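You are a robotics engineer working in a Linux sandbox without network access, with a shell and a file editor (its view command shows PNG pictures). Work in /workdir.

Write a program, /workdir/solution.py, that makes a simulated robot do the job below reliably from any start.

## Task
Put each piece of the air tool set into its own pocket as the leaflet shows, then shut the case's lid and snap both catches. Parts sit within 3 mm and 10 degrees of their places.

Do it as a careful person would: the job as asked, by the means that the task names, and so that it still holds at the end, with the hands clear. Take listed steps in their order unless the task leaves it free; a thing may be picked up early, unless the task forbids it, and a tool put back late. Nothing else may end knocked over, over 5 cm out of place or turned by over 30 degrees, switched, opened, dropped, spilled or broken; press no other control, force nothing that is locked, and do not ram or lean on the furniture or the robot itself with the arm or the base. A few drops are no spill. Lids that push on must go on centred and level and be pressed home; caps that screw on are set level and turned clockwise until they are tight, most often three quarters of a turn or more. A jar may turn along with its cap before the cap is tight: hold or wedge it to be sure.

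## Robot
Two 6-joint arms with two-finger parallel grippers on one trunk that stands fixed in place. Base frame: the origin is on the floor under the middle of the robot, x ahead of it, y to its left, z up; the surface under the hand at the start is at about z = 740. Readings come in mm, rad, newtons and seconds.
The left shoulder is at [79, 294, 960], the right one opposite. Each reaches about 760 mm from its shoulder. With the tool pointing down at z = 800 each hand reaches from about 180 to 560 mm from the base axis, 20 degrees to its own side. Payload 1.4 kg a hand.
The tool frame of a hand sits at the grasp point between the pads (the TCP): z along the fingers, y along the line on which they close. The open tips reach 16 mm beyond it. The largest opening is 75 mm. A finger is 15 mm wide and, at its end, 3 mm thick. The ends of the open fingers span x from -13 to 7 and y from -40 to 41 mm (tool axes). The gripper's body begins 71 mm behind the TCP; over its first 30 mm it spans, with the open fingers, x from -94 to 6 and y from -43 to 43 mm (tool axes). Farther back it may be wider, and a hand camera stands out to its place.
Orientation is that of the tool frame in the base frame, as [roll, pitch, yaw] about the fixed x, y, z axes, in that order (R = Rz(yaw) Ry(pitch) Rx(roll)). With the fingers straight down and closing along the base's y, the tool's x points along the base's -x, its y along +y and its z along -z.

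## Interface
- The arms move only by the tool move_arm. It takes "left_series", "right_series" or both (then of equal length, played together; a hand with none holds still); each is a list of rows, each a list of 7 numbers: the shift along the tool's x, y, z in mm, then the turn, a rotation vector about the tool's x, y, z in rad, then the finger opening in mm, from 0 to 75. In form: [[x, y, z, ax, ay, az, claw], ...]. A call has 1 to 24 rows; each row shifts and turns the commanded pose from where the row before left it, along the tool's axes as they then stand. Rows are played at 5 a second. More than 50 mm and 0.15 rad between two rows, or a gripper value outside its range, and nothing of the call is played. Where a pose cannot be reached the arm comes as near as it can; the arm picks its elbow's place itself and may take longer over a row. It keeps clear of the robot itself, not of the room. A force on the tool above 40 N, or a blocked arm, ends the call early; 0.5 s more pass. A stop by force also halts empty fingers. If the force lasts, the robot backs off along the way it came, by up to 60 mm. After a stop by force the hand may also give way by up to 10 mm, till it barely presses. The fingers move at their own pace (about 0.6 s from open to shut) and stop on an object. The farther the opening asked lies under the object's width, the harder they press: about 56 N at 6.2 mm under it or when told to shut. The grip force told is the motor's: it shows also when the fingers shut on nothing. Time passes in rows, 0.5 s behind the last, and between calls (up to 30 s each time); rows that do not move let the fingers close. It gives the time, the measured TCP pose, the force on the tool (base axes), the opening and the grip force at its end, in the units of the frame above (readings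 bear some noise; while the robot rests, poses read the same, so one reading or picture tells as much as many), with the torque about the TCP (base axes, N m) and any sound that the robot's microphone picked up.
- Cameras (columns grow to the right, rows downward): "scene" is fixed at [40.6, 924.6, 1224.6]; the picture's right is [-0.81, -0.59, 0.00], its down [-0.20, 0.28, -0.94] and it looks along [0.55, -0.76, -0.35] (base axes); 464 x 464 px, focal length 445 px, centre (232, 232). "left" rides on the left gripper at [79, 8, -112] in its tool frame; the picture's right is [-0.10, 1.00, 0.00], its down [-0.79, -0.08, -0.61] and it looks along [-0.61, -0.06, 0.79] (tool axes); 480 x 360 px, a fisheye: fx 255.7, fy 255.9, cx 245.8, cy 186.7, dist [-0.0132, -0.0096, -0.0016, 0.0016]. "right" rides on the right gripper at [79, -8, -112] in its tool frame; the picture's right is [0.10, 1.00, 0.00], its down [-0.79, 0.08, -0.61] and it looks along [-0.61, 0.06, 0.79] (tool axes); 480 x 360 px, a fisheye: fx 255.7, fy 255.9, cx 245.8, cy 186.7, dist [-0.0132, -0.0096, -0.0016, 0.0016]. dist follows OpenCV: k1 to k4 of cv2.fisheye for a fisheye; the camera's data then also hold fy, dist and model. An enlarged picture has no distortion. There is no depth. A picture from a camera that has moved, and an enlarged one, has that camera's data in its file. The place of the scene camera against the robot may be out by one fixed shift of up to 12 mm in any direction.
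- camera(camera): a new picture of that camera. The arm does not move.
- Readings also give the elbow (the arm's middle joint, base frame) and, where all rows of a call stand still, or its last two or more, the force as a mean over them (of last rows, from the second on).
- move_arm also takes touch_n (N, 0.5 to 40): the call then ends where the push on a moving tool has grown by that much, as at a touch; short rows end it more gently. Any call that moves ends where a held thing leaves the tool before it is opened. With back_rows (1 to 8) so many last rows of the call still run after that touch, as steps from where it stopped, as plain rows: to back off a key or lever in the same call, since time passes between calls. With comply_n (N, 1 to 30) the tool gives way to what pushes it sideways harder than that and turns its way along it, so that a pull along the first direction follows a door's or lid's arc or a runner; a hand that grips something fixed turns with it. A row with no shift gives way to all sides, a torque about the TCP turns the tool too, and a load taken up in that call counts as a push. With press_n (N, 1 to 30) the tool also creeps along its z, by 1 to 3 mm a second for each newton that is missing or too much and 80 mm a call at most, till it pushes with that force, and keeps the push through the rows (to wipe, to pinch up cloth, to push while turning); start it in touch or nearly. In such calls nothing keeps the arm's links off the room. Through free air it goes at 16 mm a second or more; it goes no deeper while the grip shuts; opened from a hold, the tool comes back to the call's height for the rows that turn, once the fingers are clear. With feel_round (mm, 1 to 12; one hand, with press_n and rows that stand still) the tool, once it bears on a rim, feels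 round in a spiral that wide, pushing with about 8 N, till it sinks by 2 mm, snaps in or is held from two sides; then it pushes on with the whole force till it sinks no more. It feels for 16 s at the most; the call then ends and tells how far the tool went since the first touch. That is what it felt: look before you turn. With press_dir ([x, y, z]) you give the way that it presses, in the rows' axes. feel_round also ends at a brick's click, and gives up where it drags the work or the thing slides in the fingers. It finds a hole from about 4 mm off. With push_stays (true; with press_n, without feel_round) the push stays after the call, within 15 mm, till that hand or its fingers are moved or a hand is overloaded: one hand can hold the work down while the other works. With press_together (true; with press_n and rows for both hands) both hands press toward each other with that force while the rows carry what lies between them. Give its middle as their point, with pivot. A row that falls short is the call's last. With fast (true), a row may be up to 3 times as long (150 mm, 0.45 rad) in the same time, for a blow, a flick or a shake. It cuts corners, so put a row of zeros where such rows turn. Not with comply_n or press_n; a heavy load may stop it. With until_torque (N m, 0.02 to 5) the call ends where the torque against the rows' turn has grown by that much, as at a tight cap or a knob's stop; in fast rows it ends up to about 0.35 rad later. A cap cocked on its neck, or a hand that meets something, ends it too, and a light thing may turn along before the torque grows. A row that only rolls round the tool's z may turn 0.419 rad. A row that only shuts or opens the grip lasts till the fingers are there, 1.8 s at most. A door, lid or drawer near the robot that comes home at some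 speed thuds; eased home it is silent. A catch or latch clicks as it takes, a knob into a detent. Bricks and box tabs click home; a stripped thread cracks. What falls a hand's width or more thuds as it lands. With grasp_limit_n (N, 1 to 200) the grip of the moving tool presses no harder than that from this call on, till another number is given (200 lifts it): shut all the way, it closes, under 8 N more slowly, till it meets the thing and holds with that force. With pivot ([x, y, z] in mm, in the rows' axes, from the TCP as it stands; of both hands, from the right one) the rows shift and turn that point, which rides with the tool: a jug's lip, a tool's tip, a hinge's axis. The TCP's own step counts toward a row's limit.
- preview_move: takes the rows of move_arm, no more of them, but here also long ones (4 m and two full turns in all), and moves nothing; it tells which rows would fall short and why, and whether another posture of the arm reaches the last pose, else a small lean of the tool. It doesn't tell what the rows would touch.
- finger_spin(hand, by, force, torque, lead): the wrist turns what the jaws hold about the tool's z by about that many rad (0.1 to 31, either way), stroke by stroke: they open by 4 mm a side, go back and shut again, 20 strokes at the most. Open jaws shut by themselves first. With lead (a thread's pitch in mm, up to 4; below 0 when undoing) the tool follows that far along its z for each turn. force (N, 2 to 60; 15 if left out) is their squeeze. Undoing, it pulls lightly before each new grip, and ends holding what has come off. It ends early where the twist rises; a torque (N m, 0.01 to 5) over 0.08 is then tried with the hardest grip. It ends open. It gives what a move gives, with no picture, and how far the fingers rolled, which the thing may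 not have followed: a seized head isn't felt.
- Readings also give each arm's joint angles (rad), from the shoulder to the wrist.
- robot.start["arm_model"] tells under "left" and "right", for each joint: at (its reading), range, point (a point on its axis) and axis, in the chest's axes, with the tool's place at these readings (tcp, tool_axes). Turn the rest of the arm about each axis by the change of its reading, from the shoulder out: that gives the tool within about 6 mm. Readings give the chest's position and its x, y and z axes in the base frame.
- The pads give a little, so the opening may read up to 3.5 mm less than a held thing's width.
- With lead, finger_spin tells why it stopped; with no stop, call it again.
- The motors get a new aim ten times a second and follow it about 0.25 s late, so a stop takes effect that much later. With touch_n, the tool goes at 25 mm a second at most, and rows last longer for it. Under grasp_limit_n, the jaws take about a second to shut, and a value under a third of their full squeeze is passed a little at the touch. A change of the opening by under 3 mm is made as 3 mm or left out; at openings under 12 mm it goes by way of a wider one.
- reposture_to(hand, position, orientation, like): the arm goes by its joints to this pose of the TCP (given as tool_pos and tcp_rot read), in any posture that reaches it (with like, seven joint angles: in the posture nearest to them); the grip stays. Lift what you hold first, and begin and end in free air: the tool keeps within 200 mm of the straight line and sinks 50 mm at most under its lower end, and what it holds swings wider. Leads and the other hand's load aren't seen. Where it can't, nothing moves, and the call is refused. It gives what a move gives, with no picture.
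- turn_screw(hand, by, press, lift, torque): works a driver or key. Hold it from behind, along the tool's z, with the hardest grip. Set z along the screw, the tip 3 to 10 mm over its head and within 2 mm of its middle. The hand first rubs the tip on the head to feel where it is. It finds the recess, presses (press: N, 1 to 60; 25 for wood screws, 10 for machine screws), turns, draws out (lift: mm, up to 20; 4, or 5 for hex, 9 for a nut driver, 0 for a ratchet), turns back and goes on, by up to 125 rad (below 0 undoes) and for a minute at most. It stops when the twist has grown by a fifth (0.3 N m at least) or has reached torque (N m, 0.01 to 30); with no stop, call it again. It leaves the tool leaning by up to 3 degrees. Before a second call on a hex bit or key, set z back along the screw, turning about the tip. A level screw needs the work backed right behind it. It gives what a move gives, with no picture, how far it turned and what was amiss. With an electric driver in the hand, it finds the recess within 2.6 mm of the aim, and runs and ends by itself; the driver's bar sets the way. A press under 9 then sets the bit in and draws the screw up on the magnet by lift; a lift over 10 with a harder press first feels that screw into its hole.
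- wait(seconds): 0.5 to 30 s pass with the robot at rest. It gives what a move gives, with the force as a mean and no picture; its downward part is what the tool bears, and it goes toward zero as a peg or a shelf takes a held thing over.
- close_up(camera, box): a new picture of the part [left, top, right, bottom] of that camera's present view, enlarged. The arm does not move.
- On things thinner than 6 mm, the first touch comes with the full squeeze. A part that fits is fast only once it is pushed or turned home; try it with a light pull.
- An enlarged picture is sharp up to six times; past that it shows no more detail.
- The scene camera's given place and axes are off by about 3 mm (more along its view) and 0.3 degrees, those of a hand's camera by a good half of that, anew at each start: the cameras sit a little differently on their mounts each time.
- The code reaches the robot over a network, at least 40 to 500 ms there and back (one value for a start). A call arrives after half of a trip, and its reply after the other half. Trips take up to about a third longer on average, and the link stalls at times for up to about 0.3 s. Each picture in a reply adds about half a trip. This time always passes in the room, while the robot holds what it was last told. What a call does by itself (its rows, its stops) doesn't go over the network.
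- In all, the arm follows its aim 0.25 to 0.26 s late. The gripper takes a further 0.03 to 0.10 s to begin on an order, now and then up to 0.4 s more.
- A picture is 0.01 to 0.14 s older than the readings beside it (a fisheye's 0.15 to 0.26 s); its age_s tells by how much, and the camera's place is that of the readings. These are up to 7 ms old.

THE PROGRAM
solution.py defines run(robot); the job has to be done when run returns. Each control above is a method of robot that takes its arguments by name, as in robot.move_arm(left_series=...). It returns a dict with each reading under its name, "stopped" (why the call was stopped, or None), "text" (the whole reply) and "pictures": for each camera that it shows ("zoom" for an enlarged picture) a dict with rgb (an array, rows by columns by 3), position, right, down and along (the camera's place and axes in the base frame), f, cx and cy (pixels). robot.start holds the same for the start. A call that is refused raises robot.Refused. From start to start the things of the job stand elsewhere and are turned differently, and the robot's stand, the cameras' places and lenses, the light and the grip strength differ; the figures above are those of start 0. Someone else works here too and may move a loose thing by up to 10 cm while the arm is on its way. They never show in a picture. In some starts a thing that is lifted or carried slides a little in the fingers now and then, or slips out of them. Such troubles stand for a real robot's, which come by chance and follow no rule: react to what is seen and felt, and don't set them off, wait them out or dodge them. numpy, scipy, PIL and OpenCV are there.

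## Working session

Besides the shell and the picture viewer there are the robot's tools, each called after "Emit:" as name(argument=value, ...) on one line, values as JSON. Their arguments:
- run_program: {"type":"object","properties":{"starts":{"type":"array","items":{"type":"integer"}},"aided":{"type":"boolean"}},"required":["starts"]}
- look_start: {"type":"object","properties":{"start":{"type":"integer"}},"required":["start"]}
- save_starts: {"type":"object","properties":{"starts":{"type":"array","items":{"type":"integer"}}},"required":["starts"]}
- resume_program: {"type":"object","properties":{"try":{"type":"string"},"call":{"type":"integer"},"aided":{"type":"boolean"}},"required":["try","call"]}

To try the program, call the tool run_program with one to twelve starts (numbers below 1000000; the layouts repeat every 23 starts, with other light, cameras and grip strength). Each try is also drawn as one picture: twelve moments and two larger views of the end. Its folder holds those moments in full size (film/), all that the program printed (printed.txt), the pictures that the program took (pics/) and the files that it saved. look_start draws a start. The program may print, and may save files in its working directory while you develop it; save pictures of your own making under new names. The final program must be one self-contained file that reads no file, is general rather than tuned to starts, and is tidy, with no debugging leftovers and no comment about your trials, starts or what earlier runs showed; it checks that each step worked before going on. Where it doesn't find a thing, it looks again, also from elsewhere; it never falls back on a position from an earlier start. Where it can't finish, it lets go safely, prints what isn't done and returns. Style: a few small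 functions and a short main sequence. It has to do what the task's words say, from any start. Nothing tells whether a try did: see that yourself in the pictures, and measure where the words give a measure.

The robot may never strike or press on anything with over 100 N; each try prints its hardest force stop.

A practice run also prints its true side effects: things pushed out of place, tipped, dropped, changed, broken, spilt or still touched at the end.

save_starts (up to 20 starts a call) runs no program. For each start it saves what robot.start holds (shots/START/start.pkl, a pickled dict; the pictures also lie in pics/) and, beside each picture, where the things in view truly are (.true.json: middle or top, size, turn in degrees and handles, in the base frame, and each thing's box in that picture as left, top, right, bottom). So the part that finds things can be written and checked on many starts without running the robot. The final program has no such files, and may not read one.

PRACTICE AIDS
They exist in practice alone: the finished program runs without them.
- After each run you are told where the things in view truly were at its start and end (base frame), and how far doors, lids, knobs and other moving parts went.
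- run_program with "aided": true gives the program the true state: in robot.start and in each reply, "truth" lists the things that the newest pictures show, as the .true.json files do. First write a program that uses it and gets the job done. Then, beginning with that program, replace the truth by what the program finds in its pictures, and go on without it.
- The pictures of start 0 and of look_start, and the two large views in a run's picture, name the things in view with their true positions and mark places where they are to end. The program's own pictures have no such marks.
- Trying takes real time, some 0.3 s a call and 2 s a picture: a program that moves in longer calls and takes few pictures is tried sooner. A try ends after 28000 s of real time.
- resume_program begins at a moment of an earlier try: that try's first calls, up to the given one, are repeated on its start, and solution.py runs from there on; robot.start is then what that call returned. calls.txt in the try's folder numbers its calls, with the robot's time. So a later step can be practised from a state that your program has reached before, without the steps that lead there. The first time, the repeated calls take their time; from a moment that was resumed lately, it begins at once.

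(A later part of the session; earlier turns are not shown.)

View /workdir/tmp/a.png

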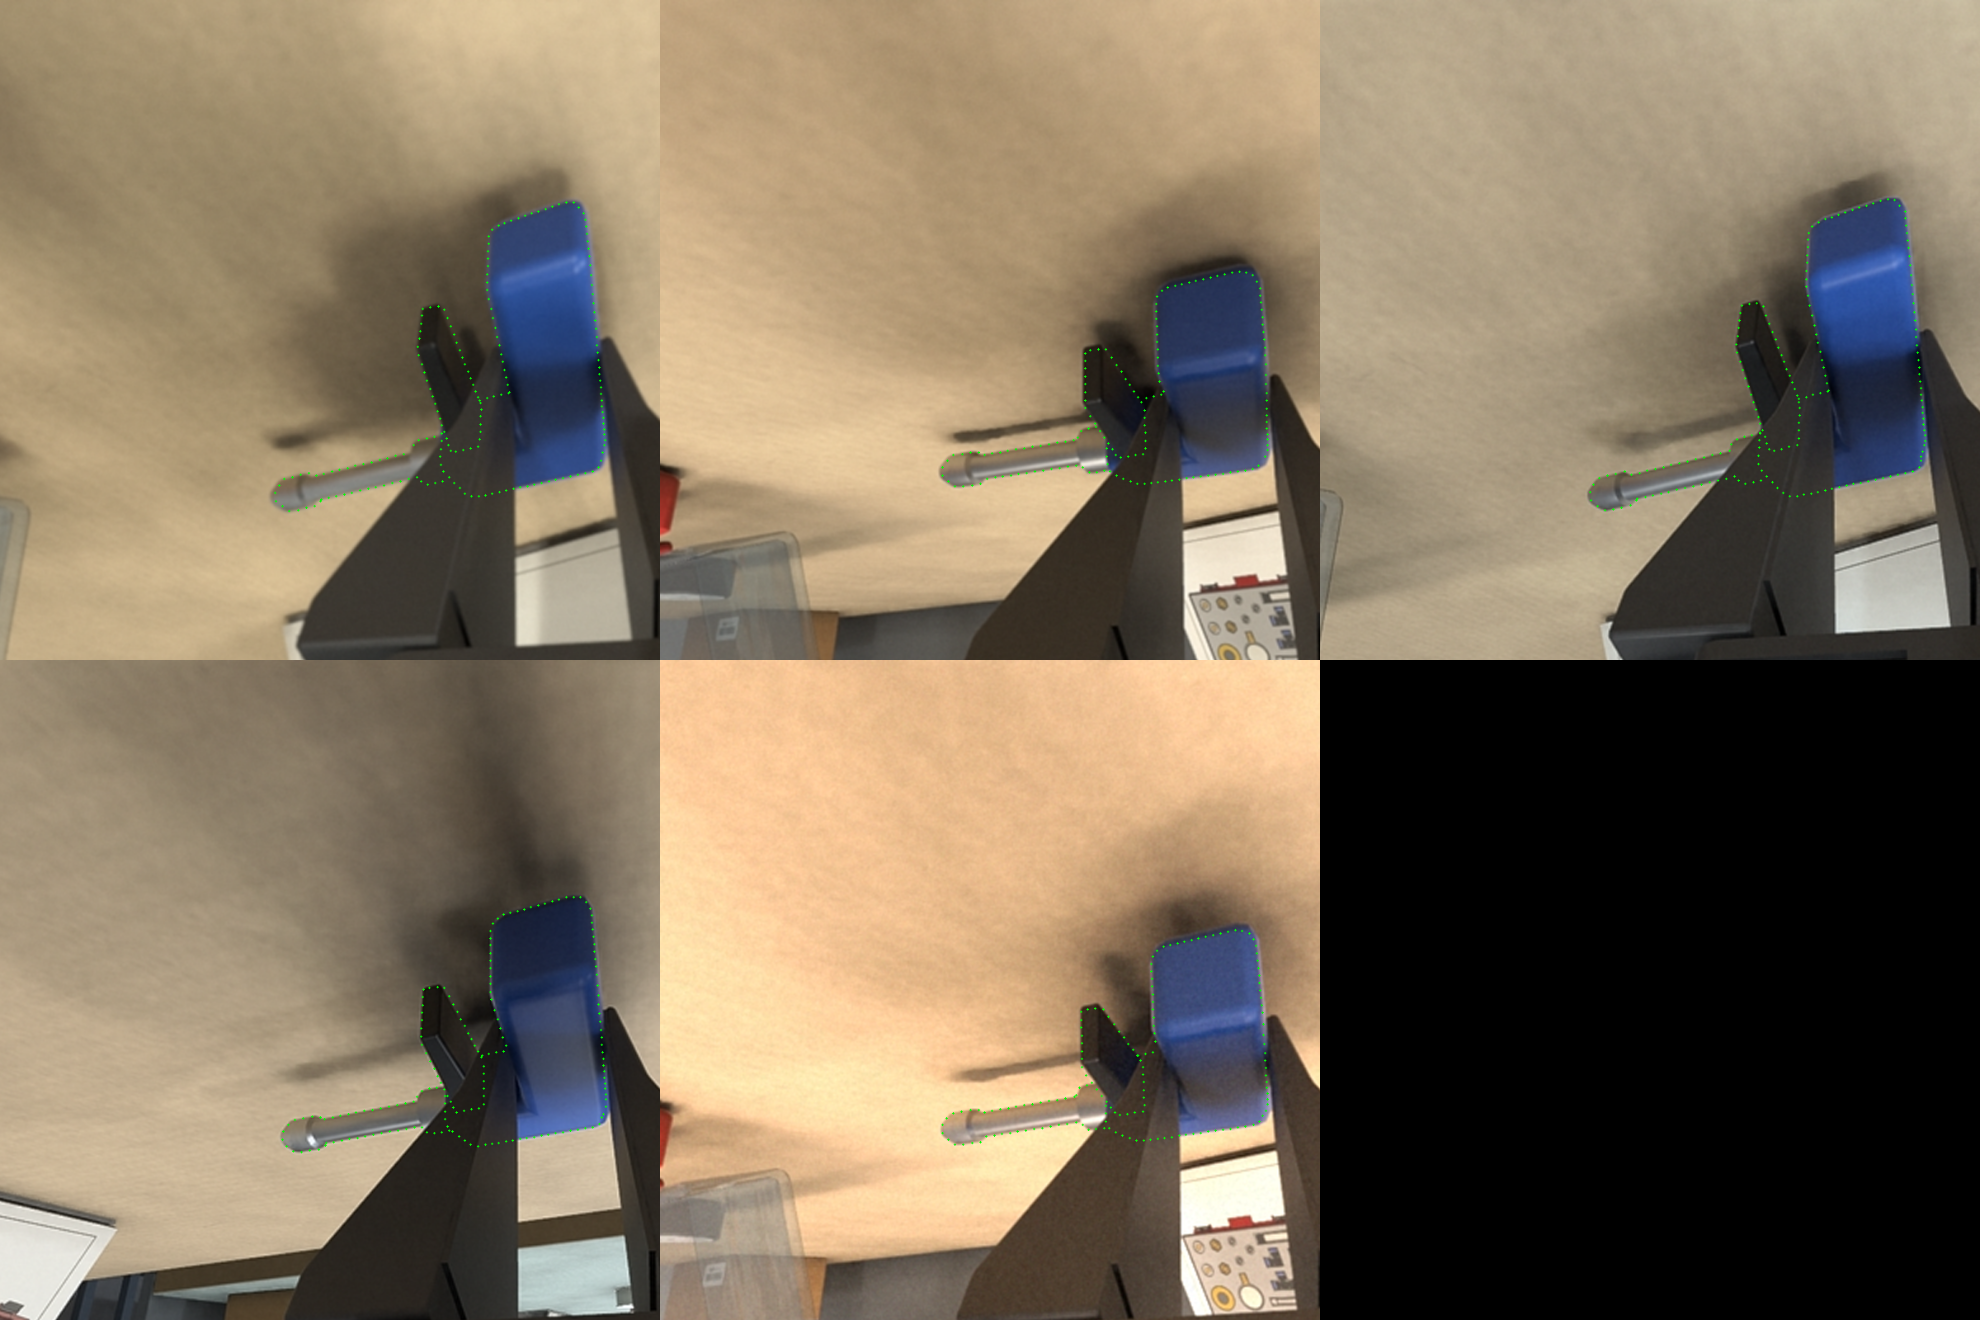

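```bash
cd /workdir; wc -l src/*.py; cat src/a_base.py src/b_models.py
```

```text
    89 src/a_base.py
   278 src/b_models.py
   368 src/c_vision.py
   220 src/d_arm.py
   313 src/e_plan.py
   175 src/f_find.py
   145 src/g_grasp.py
   145 src/h_handle.py
   146 src/i_lid.py
   190 src/j_main.py
  2069 total
"""Pack the air tool set into its case, shut the lid and snap both catches.

Lengths are in mm. A pose is a 4 x 4 matrix, in the base frame unless its use says otherwise.
"""
import contextlib
import itertools
import math
from dataclasses import dataclass, field, replace

import cv2
import numpy as np
from numpy.linalg import inv, norm
from scipy import fft
from scipy.ndimage import map_coordinates
from scipy.optimize import least_squares
from scipy.spatial import ConvexHull
from scipy.spatial.transform import Rotation

TABLE = 740.0
X, Y, Z = np.eye(3)


class Trouble(Exception):
    """A step did not go as planned."""


# ---------------------------------------------------------------- geometry

def pose(shift=(0, 0, 0), turn=(0, 0, 0)):
    """A pose from a shift and a rotation vector in radians."""
    angle = math.hypot(*turn)
    x, y, z = (float(part) / (angle or 1) for part in turn)
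    c, s, k = math.cos(angle), math.sin(angle), 1 - math.cos(angle)
    return np.array([(x * x * k + c, x * y * k - z * s, x * z * k + y * s, shift[0]),
                     (x * y * k + z * s, y * y * k + c, y * z * k - x * s, shift[1]),
                     (x * z * k - y * s, y * z * k + x * s, z * z * k + c, shift[2]), (0, 0, 0, 1)], float)


def turned(axis, degrees):
    return pose(turn=axis * math.radians(degrees))


def apply(T, points):
    return np.asarray(points, float) @ T[:3, :3].T + T[:3, 3]


def twist(T):
    """The shift and the rotation vector of a pose, as six numbers."""
    return np.r_[T[:3, 3], cv2.Rodrigues(T[:3, :3])[0].ravel()]


def blend(A, B, share):
    """The pose that share of the straight way from A to B."""
    step = twist(inv(A) @ B) * share
    return A @ pose(step[:3], step[3:])


def distance(A, B):
    return norm(A[:3, 3] - B[:3, 3])


def merit_of(entry):
    return entry[0]


def heading(T):
    return np.degrees(np.arctan2(T[1, 0], T[0, 0]))


def tilt(T):
    return np.degrees(np.arccos(np.clip(T[2, 2], -1, 1)))


def unit(vectors):
    return vectors / (norm(vectors, axis=-1, keepdims=True) + 1e-12)


def ramp(value, low, high):
    return np.clip((value - low) / (high - low), 0, 1)


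def hand(point, yaw=0, pitch=0, roll=0):
    """A tool pose. Pitch 0 points the fingers down, a negative one tips them toward the yaw; roll tips the jaws."""
    return pose(point) @ turned(Z, yaw) @ turned(X, roll) @ turned(Y, 180 + pitch)


def raised(T, height):
    return pose(Z * height) @ T


# ---------------------------------------------------------------- shapes of the gripper, the case and the parts

BLACK, BLUE, BRASS, GREY, HOLE, CHROME = range(6)     # chrome mirrors the table and has no outline to go by


def circle(radius, centre=(0, 0), sides=32, first=0, last=360):
    angles = np.radians(np.linspace(first, last, sides, endpoint=last - first < 360))
    return centre + radius * np.c_[np.cos(angles), np.sin(angles)]


def prism(outline, low, high):
    return np.array([(x, y, z) for x, y in outline for z in (low, high)])


def block(xs, ys, zs):
    return np.array(list(itertools.product(xs, ys, zs)), float)


def post(radius, low, high, top_radius=None, sides=32):
    """An upright cylinder or cone."""
    ends = (radius, low), (top_radius or radius, high)
    return np.array([(x, y, z) for r, z in ends for x, y in circle(r, sides=sides)])


def rod(radius, start, end, height, yaw=0):
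    """A lying cylinder that runs outward along the yaw."""
    return apply(raised(turned(Z, yaw), height) @ turned(Y, 90), post(radius, start, end, sides=24))


def rounded(solid, radius):
    """A solid grown by a ball."""
    points = (solid[:, None] + radius * unit(block(*[(-1, 0, 1)] * 3))).reshape(-1, 3)
    return points[ConvexHull(points).vertices]


def skin(solid, step):
    """Points spread over the surface of a convex solid."""
    points = []
    for corners in solid[ConvexHull(solid).simplices]:
        n = int(norm(corners - np.roll(corners, 1, 0), axis=1).max() / step) + 1
        points += [np.array([i, j, n - i - j]) @ corners / n for i in range(n + 1) for j in range(n + 1 - i)]
    points = np.array(points)
    return np.vstack([solid, points[np.unique(np.round(points / step), axis=0, return_index=True)[1]]])


class Shape:
    """A thing made of coloured convex solids."""

    def __init__(self, *pieces):
        self.colours = np.array([colour for colour, _ in pieces])
        self.solids = [solid for _, solid in pieces]
        self.points = np.vstack(self.solids)
        self.low, self.high = self.points.min(0), self.points.max(0)
        self.middle, self.radius = (self.low + self.high) / 2, norm(self.high - self.low) / 2
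        planes = [np.unique(ConvexHull(solid).equations.round(4), axis=0) for solid in self.solids]
        self.planes = np.vstack(planes)
        self.firsts = np.cumsum([0] + [len(p) for p in planes[:-1]])

    def apart(self, points):
        """Roughly how far the nearest of the points lies outside."""
        return np.maximum.reduceat(points @ self.planes[:, :3].T + self.planes[:, 3], self.firsts, axis=1).min()

    def cast(self, eye, targets):
        """The first solid on each ray (-1 for none) and its depth, which is 1 at the target."""
        along = (targets - eye) @ self.planes[:, :3].T + 1e-9
        cut = -(self.planes[:, :3] @ eye + self.planes[:, 3]) / along
        enter = np.maximum.reduceat(np.where(along < 0, cut, 0), self.firsts, axis=1)
        leave = np.minimum.reduceat(np.where(along > 0, cut, np.inf), self.firsts, axis=1)
        depth = np.where(enter < leave, enter, np.inf)
        return np.where(np.isfinite(depth.min(1)), depth.argmin(1), -1), depth.min(1)

    def edges(self, eye):
        """Points, tangents and outward normals of the outlines and colour borders that show from the eye."""
        sight = unit(self.middle - eye)
        across = np.linalg.svd(sight[None])[2][1:].T
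        step = self.radius / 35
        points, tangents, normals, owners = [], [], [], []
        for index, solid in enumerate(self.solids):
            flat = (solid - eye) @ across / ((solid - eye) @ sight)[:, None] * norm(self.middle - eye)
            loop = cv2.convexHull(flat.astype(np.float32), returnPoints=False).ravel()
            loop = np.r_[loop, loop[0]]
            run = np.r_[0, np.cumsum(norm(np.diff(flat[loop], axis=0), axis=1))]
            at = np.interp(np.arange(step / 2, run[-1], step), run, np.arange(len(loop)))
            a, b = solid[loop[at.astype(int)]], solid[loop[at.astype(int) + 1]]
            normal = unit(np.cross(b - a, a - eye))
            points.append(a + (b - a) * (at % 1)[:, None])
            tangents.append(unit(b - a))
            normals.append(normal * np.sign(np.sum(normal * (a - solid.mean(0)), 1))[:, None])
            owners.append(np.full(len(at), index))
        points, tangents, normals, owners = map(np.concatenate, (points, tangents, normals, owners))
        inside, outside = (self.cast(eye, points + normals * side)[0] for side in (-0.25, 0.5))
        shows = (inside == owners) & ((outside < 0) | (self.colours[outside] != self.colours[owners]))
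        shows &= self.colours[owners] != CHROME
        return points[shows], tangents[shows], normals[shows]


# The gripper, in the tool frame. The finger is the one on the +y side, with the jaws shut.
FINGER = [np.vstack([block(xs, (0, thick), [z]) for xs, thick, z in levels]) for levels in (
    (((-6.5, 4.7), 2.2, 16), ((-18.5, 5.3), 4, 4), ((-33, 5.5), 7, -12)),
    (((-33, 5.5), 7, -12), ((-55, 6), 17, -37)),
    (((-55, 6), 17, -37), ((-94, 6), 23.5, -52), ((-94, 6), 23.5, -71)))]
PINCH = np.array([-2.5, 0, 11])     # the spot between the fingertips that a part is held by
PALM = [block((-96, 6), (-43, 43), (-92, -71)), block((-96, -76), (-15, 15), (-110, -90)),
        block((-72, -16), (-28, 28), (-200, -90)), block((-16, 75), (-14, 14), (-129, -117)),
        apply(pose((79, 0, -112)) @ turned(Y, -37.7), block((-11, 11), (-21, 21), (-22, 0)))]
BULK = np.vstack([*PALM, FINGER[2] + Y * 30, -(FINGER[2] + Y * 30) * (-1, 1, -1)])
FINGER_SKIN = np.vstack([skin(solid, step) for solid, step in zip(FINGER, (4, 8, 12))])
PALM_SKIN = np.vstack([skin(solid, 14) for solid in PALM])
WRIST_SKIN = np.vstack([skin(solid, 25) for solid in (rod(31, 0, 93, -74), block((-40, 32), (-36, 36), (-45, 32)))])


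def both_fingers(points, gap):
    return [(points + Y * gap / 2) * (1, side, 1) for side in (1, -1)]


# The case, in its own frame: the origin is the middle of the foam's top, x points to the hinge and y to the left.
FOAM_HEIGHT = 24.0
HINGE = pose((90.3, 0, 0))
LID_OPEN = 108.0
FULL_DRAW = 80.0    # how far the case may be slid toward the robot for a while, to get at what lies behind it
TAB, TAB_WIDTH = np.array([-191, 0, 15]), 50      # where the lid's tab is pinched, in the lid's frame
CATCHES = [pose((-95.3, y, -15)) for y in (85, -85)]
FOAM_OUTLINES = [np.array(outline, float) for outline in (
    [(81.8, 138), (81.8, -138), (-81.7, -138), (-81.7, 138)],
    [(68.6, 108.9), (68.6, 63.2), (64.6, 63.2), (64.6, 0.4), (49, 0.4), (49, 63.2), (45, 63.2), (45, 68.7),
     (5.6, 80.3), (-8.6, 104.1), (-8.6, 127.2), (53.7, 113.5)],
    [(35.4, 66.2), (35.4, 16.3), (16.6, 16.3), (16.6, 31.8), (1.2, 31.8), (1.2, 50.7), (16.6, 50.7), (16.6, 66.2)],
    [(-8.3, 53.8), (-8.3, 19.3), (-27.2, 19.3), (-27.2, 34.9), (-42.6, 34.9), (-42.6, 53.8)],
    [(-20.2, 123.1), (-20.2, 73.3), (-39.1, 73.3), (-39.1, 123.1)],
    [(-51.4, 128.1), (-51.4, 17.3), (-71.7, 17.3), (-71.7, 128.1)],
    [*circle(26.2, (45.9, -37.8), 23, -164.6, 164.6), (-0.7, -30.8), (-0.7, -44.7)],
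    circle(25.25, (45.8, -101.8)),
    *(circle(8.05, centre) for centre in ((-43.6, -1.8), (-24.6, -32.8), (-62.5, -32.8))),
    *(circle(12.75, (x, -71.85), 6) for x in (-11.7, -58.5)),
    *(circle(12.65, (x, -111.9)) for x in (-11.7, -58.5)))]

TRAY = Shape((BLACK, block((-88, 98), (-144, 144), (-FOAM_HEIGHT, 1))),
             *((BLACK, apply(catch, block((-33, 6), (-21, 21), (-9, 24)))) for catch in CATCHES))
LID = Shape((GREY, block((-177, 0), (-142, 142), (0, 36))))
TAB_AND_RIM = Shape((GREY, block((-193.4, -175.1), (-25, 25), (12.6, 16.9))),
                    (GREY, block((-179.9, -174.6), (-50, 50), (0.1, 4.3))))


def foam_edges():
    """Points, tangents and normals along the foam's edges; the normals point into the foam."""
    rows = []
    for index, outline in enumerate(FOAM_OUTLINES):
        inward = np.sign(cv2.contourArea(outline.astype(np.float32), True)) * (-1 if index else 1)
        for a, b in zip(outline, np.roll(outline, -1, 0)):
            n, (tx, ty) = int(norm(b - a) / 2) + 1, unit(b - a)
            rows += [[(*(a + (b - a) * (i + 0.5) / n), 0), (tx, ty, 0), (-ty * inward, tx * inward, 0)]
                     for i in range(n)]
    return tuple(np.array(rows).transpose(1, 0, 2))


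FOAM_EDGES = foam_edges()


def lid_frame(angle):
    """The lid in the case's frame; shut, it has the case's axes, with the origin on the hinge."""
    return HINGE @ turned(Y, angle)


class Kind:
    """A sort of part. Its frame has the case's axes once it is seated, and the origin level with its underside.

    seats are its places in the case, depth below the foam's top. It looks the same every period degrees (0 if round).
    falls are the turns after which it can rest and looks different; rolls tells that it is round about its y axis.
    """

    def __init__(self, name, seats, depth, period, grips, *pieces, falls=(), rolls=False):
        self.name, self.period, self.grips, self.depth, self.rolls = name, period, grips, depth, rolls
        self.seats = [pose((*seat, -depth)) for seat in seats]
        self.shape = Shape(*pieces)
        self.radius = self.shape.radius
        self.yaw_step = min(20, 750 / self.radius)
        self.skin = np.vstack([skin(solid, 9)[::3] for solid in self.shape.solids])
        blocks = self.shape.solids if self.radius > 50 else [self.shape.points]
        self.boxes = [(solid.min(0), solid.max(0)) for solid in blocks]
        self.stances = [pose(), *falls]
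        sizes = np.array([np.prod(np.sort(np.ptp(solid, axis=0))[1:]) for solid in self.shape.solids])
        self.areas = np.array([sizes[self.shape.colours == colour].sum() for colour in (BLACK, BLUE, BRASS)])

    def resting(self, turn):
        """The pose of the turned part with its middle above the origin and its underside level with it."""
        T = turn @ pose(-self.shape.middle)
        return raised(T, -apply(T, self.shape.points)[:, 2].min())


def flats(spot, angles, width, cost=0, spare=13):
    """Grips across parallel sides, each as (frame, width, opening, cost).

    The frame lies between the fingertips with x along the closing line. Skewed ones serve where no other does.
    """
    return [(pose(spot) @ turned(Z, angle + skew), width, width + spare, cost + abs(skew) * 0.5)
            for angle in angles for skew in (0, -11, 11, -22, 22)[:5 if width < 25 else 3]]


def all_round(height, width, cost=0):
    return [(pose(Z * height) @ turned(Z, angle), width, width + 13, cost) for angle in range(0, 180, 10)]


def connector(*yaws):
    pieces = [(BLACK, rounded(block((-4.4, 4.4), (-4.4, 4.4), (3.85, 12.65)), 3.5))]
    for yaw in yaws:
        pieces += [(BLACK, rod(8.2, 5.5, 20.8, 8.25, yaw)), (BLUE, rod(7.95, 20.8, 24, 8.25, yaw)),
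                   (HOLE, rod(3.75, 24, 24.05, 8.25, yaw))]
    return pieces


ON_SIDE, UPSIDE_DOWN = turned(X, 90), turned(X, 180)

# In the leaflet's order.
KINDS = [
    Kind('straight connector', [(-29.65, 98.2)], 5.2, 180,
         flats((0, 0, 6.5), [0], 16.4) + flats((0, 0, 7), [90], 48)
         + flats((0, 13, 5), [0], 16.4, 3) + flats((0, -13, 5), [0], 16.4, 3), *connector(90, -90), rolls=True),
    Kind('elbow connector', [(-17.75, 44.2)], 5.2, 360,
         flats((-8, 0, 7), [0], 32) + flats((0, -8, 7), [90], 32)
         + flats((0, -19, 5), [0], 16.4, 3) + flats((-19, 0, 5), [90], 16.4, 3), *connector(-90, 180)),
    Kind('tee connector', [(26, 41.25)], 5.2, 360,
         flats((-8, 0, 7), [0], 32) + flats((0, 0, 7), [90], 48) + flats((-19, 0, 5), [90], 16.4, 3)
         + flats((0, -19, 5), [0], 16.4, 3) + flats((0, 19, 5), [0], 16.4, 3), *connector(90, -90, 180)),
    Kind('tire chuck', [(-61.55, 72.7)], 6, 360,
         flats((0, 0, 5.7), [0], 12) + flats((0, 18, 5.7), [0], 12, 3) + flats((0, -18, 5.7), [0], 12, 3),
         (BRASS, rod(9.1, 39.8, 54.2, 9, 90)), (CHROME, rod(6, -36.8, 39.8, 9, 90)),
         (BLACK, rod(9.1, 36.8, 54.2, 9, -90)), rolls=True),
    Kind('blow gun', [(56.8, 64.2)], 9, 360,
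         flats((-29, 41.7, 9), [75.7], 21.7, spare=9)
         + flats((0, -21, 3.7), [0], 7.8, 1.5)[:1] + flats((0, -29, 3.7), [0], 7.8, 3)[:3],
         (BLUE, rounded(block((-6.9, 6.9), (3.5, 39.1), (3.5, 18.5)), 3.5)),
         (BLUE, rounded(prism([(-59.3, 42.1), (-59.3, 56.4), (0, 26), (0, 42.2)], 3.5, 18.5), 3.5)),
         (BLACK, prism([(-49.3, 17), (-48.3, 21.6), (-10.5, 5.1), (-10.5, 13.6)], 4.1, 17.9)),
         (GREY, rod(6.8, 0, 10.1, 11, -90)), (GREY, rod(3.9, 10.1, 50.3, 11, -90)),
         (GREY, np.vstack([rod(5.35, 50.3, 58.3, 11, -90), rod(2.8, 58.3, 61.8, 11, -90)])),
         falls=[turned(Y, 90), UPSIDE_DOWN]),
    Kind('steel nipple', [(-24.6, -32.8), (-62.5, -32.8), (-43.6, -1.8)], 10, 60,
         flats((0, 0, 11), [30, 90, 150], 16.4) + all_round(28, 10.7, 5),
         (GREY, post(7.15, 0, 11.1)), (GREY, post(9.5, 11.1, 20.7, sides=6)), (GREY, post(6, 20.7, 26.6)),
         (GREY, post(4, 26.6, 41)), (GREY, np.vstack([post(5.35, 33.1, 34.5), post(4, 31.3, 36.3)])),
         (BLACK, post(2.3, 41, 41.05)), falls=[ON_SIDE]),
    Kind('tape roll', [(45.8, -101.8)], 6, 0, all_round(9, 48) + all_round(12, 48, 4),
         (BRASS, post(24, 0, 1.3)), (GREY, post(22, 1.3, 16.7)), (BRASS, post(24, 16.7, 18)),
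         (HOLE, post(12.4, 18, 18.05)), falls=[ON_SIDE]),
    Kind('dial gauge', [(45.9, -37.8)], 9.5, 360, all_round(11, 50) + all_round(16, 50, 3),
         (BLACK, np.vstack([post(25, 1, 22.8), post(24.1, 0, 24)])), (GREY, post(21.85, 24, 24.05)),
         (BRASS, block((-36, -24.5), (-5.75, 5.75), (3.5, 15))), (BRASS, rod(4.9, 36, 46.3, 9.2, 180)),
         falls=[ON_SIDE @ turned(Z, 26), ON_SIDE @ turned(Z, 154), UPSIDE_DOWN]),
    Kind('hex reducer', [(-11.7, -71.85), (-58.5, -71.85)], 7, 60,
         flats((0, 0, 7), [30, 90, 150], 20.6) + all_round(20, 13.2, 2),
         (BRASS, np.vstack([post(11.95, 0.9, 15.6, sides=6), post(10.75, 0, 16.8, sides=6)])),
         (BRASS, post(6.6, 15.6, 30)), (BLACK, post(3.85, 30, 30.05)), falls=[ON_SIDE, UPSIDE_DOWN]),
    Kind('quick coupler', [(-11.7, -111.9), (-58.5, -111.9)], 15.5, 0, all_round(22, 25.4) + all_round(31, 25.4, 3),
         (BRASS, post(11.35, 0, 20)), (GREY, np.vstack([post(12.7, 20, 40), post(10.5, 43, 44)])),
         (HOLE, post(5.9, 44, 44.05)), falls=[ON_SIDE, UPSIDE_DOWN])]


@dataclass(eq=False)
class Part:
    kind: Kind
    pose: np.ndarray
    seat: np.ndarray = None     # its pose in the case's frame, once it is packed

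    @property
    def middle(self):
        return apply(self.pose, self.kind.shape.middle)

    @property
    def lean(self):
        """0 the right way up, 90 on its side and 180 upside down."""
        return 90 * round(tilt(self.pose) / 90)

    @property
    def stands(self):
        """Whether it is the right way up on the table."""
        return tilt(self.pose) < 3 and abs(self.pose[2, 3] - TABLE) < 2
```

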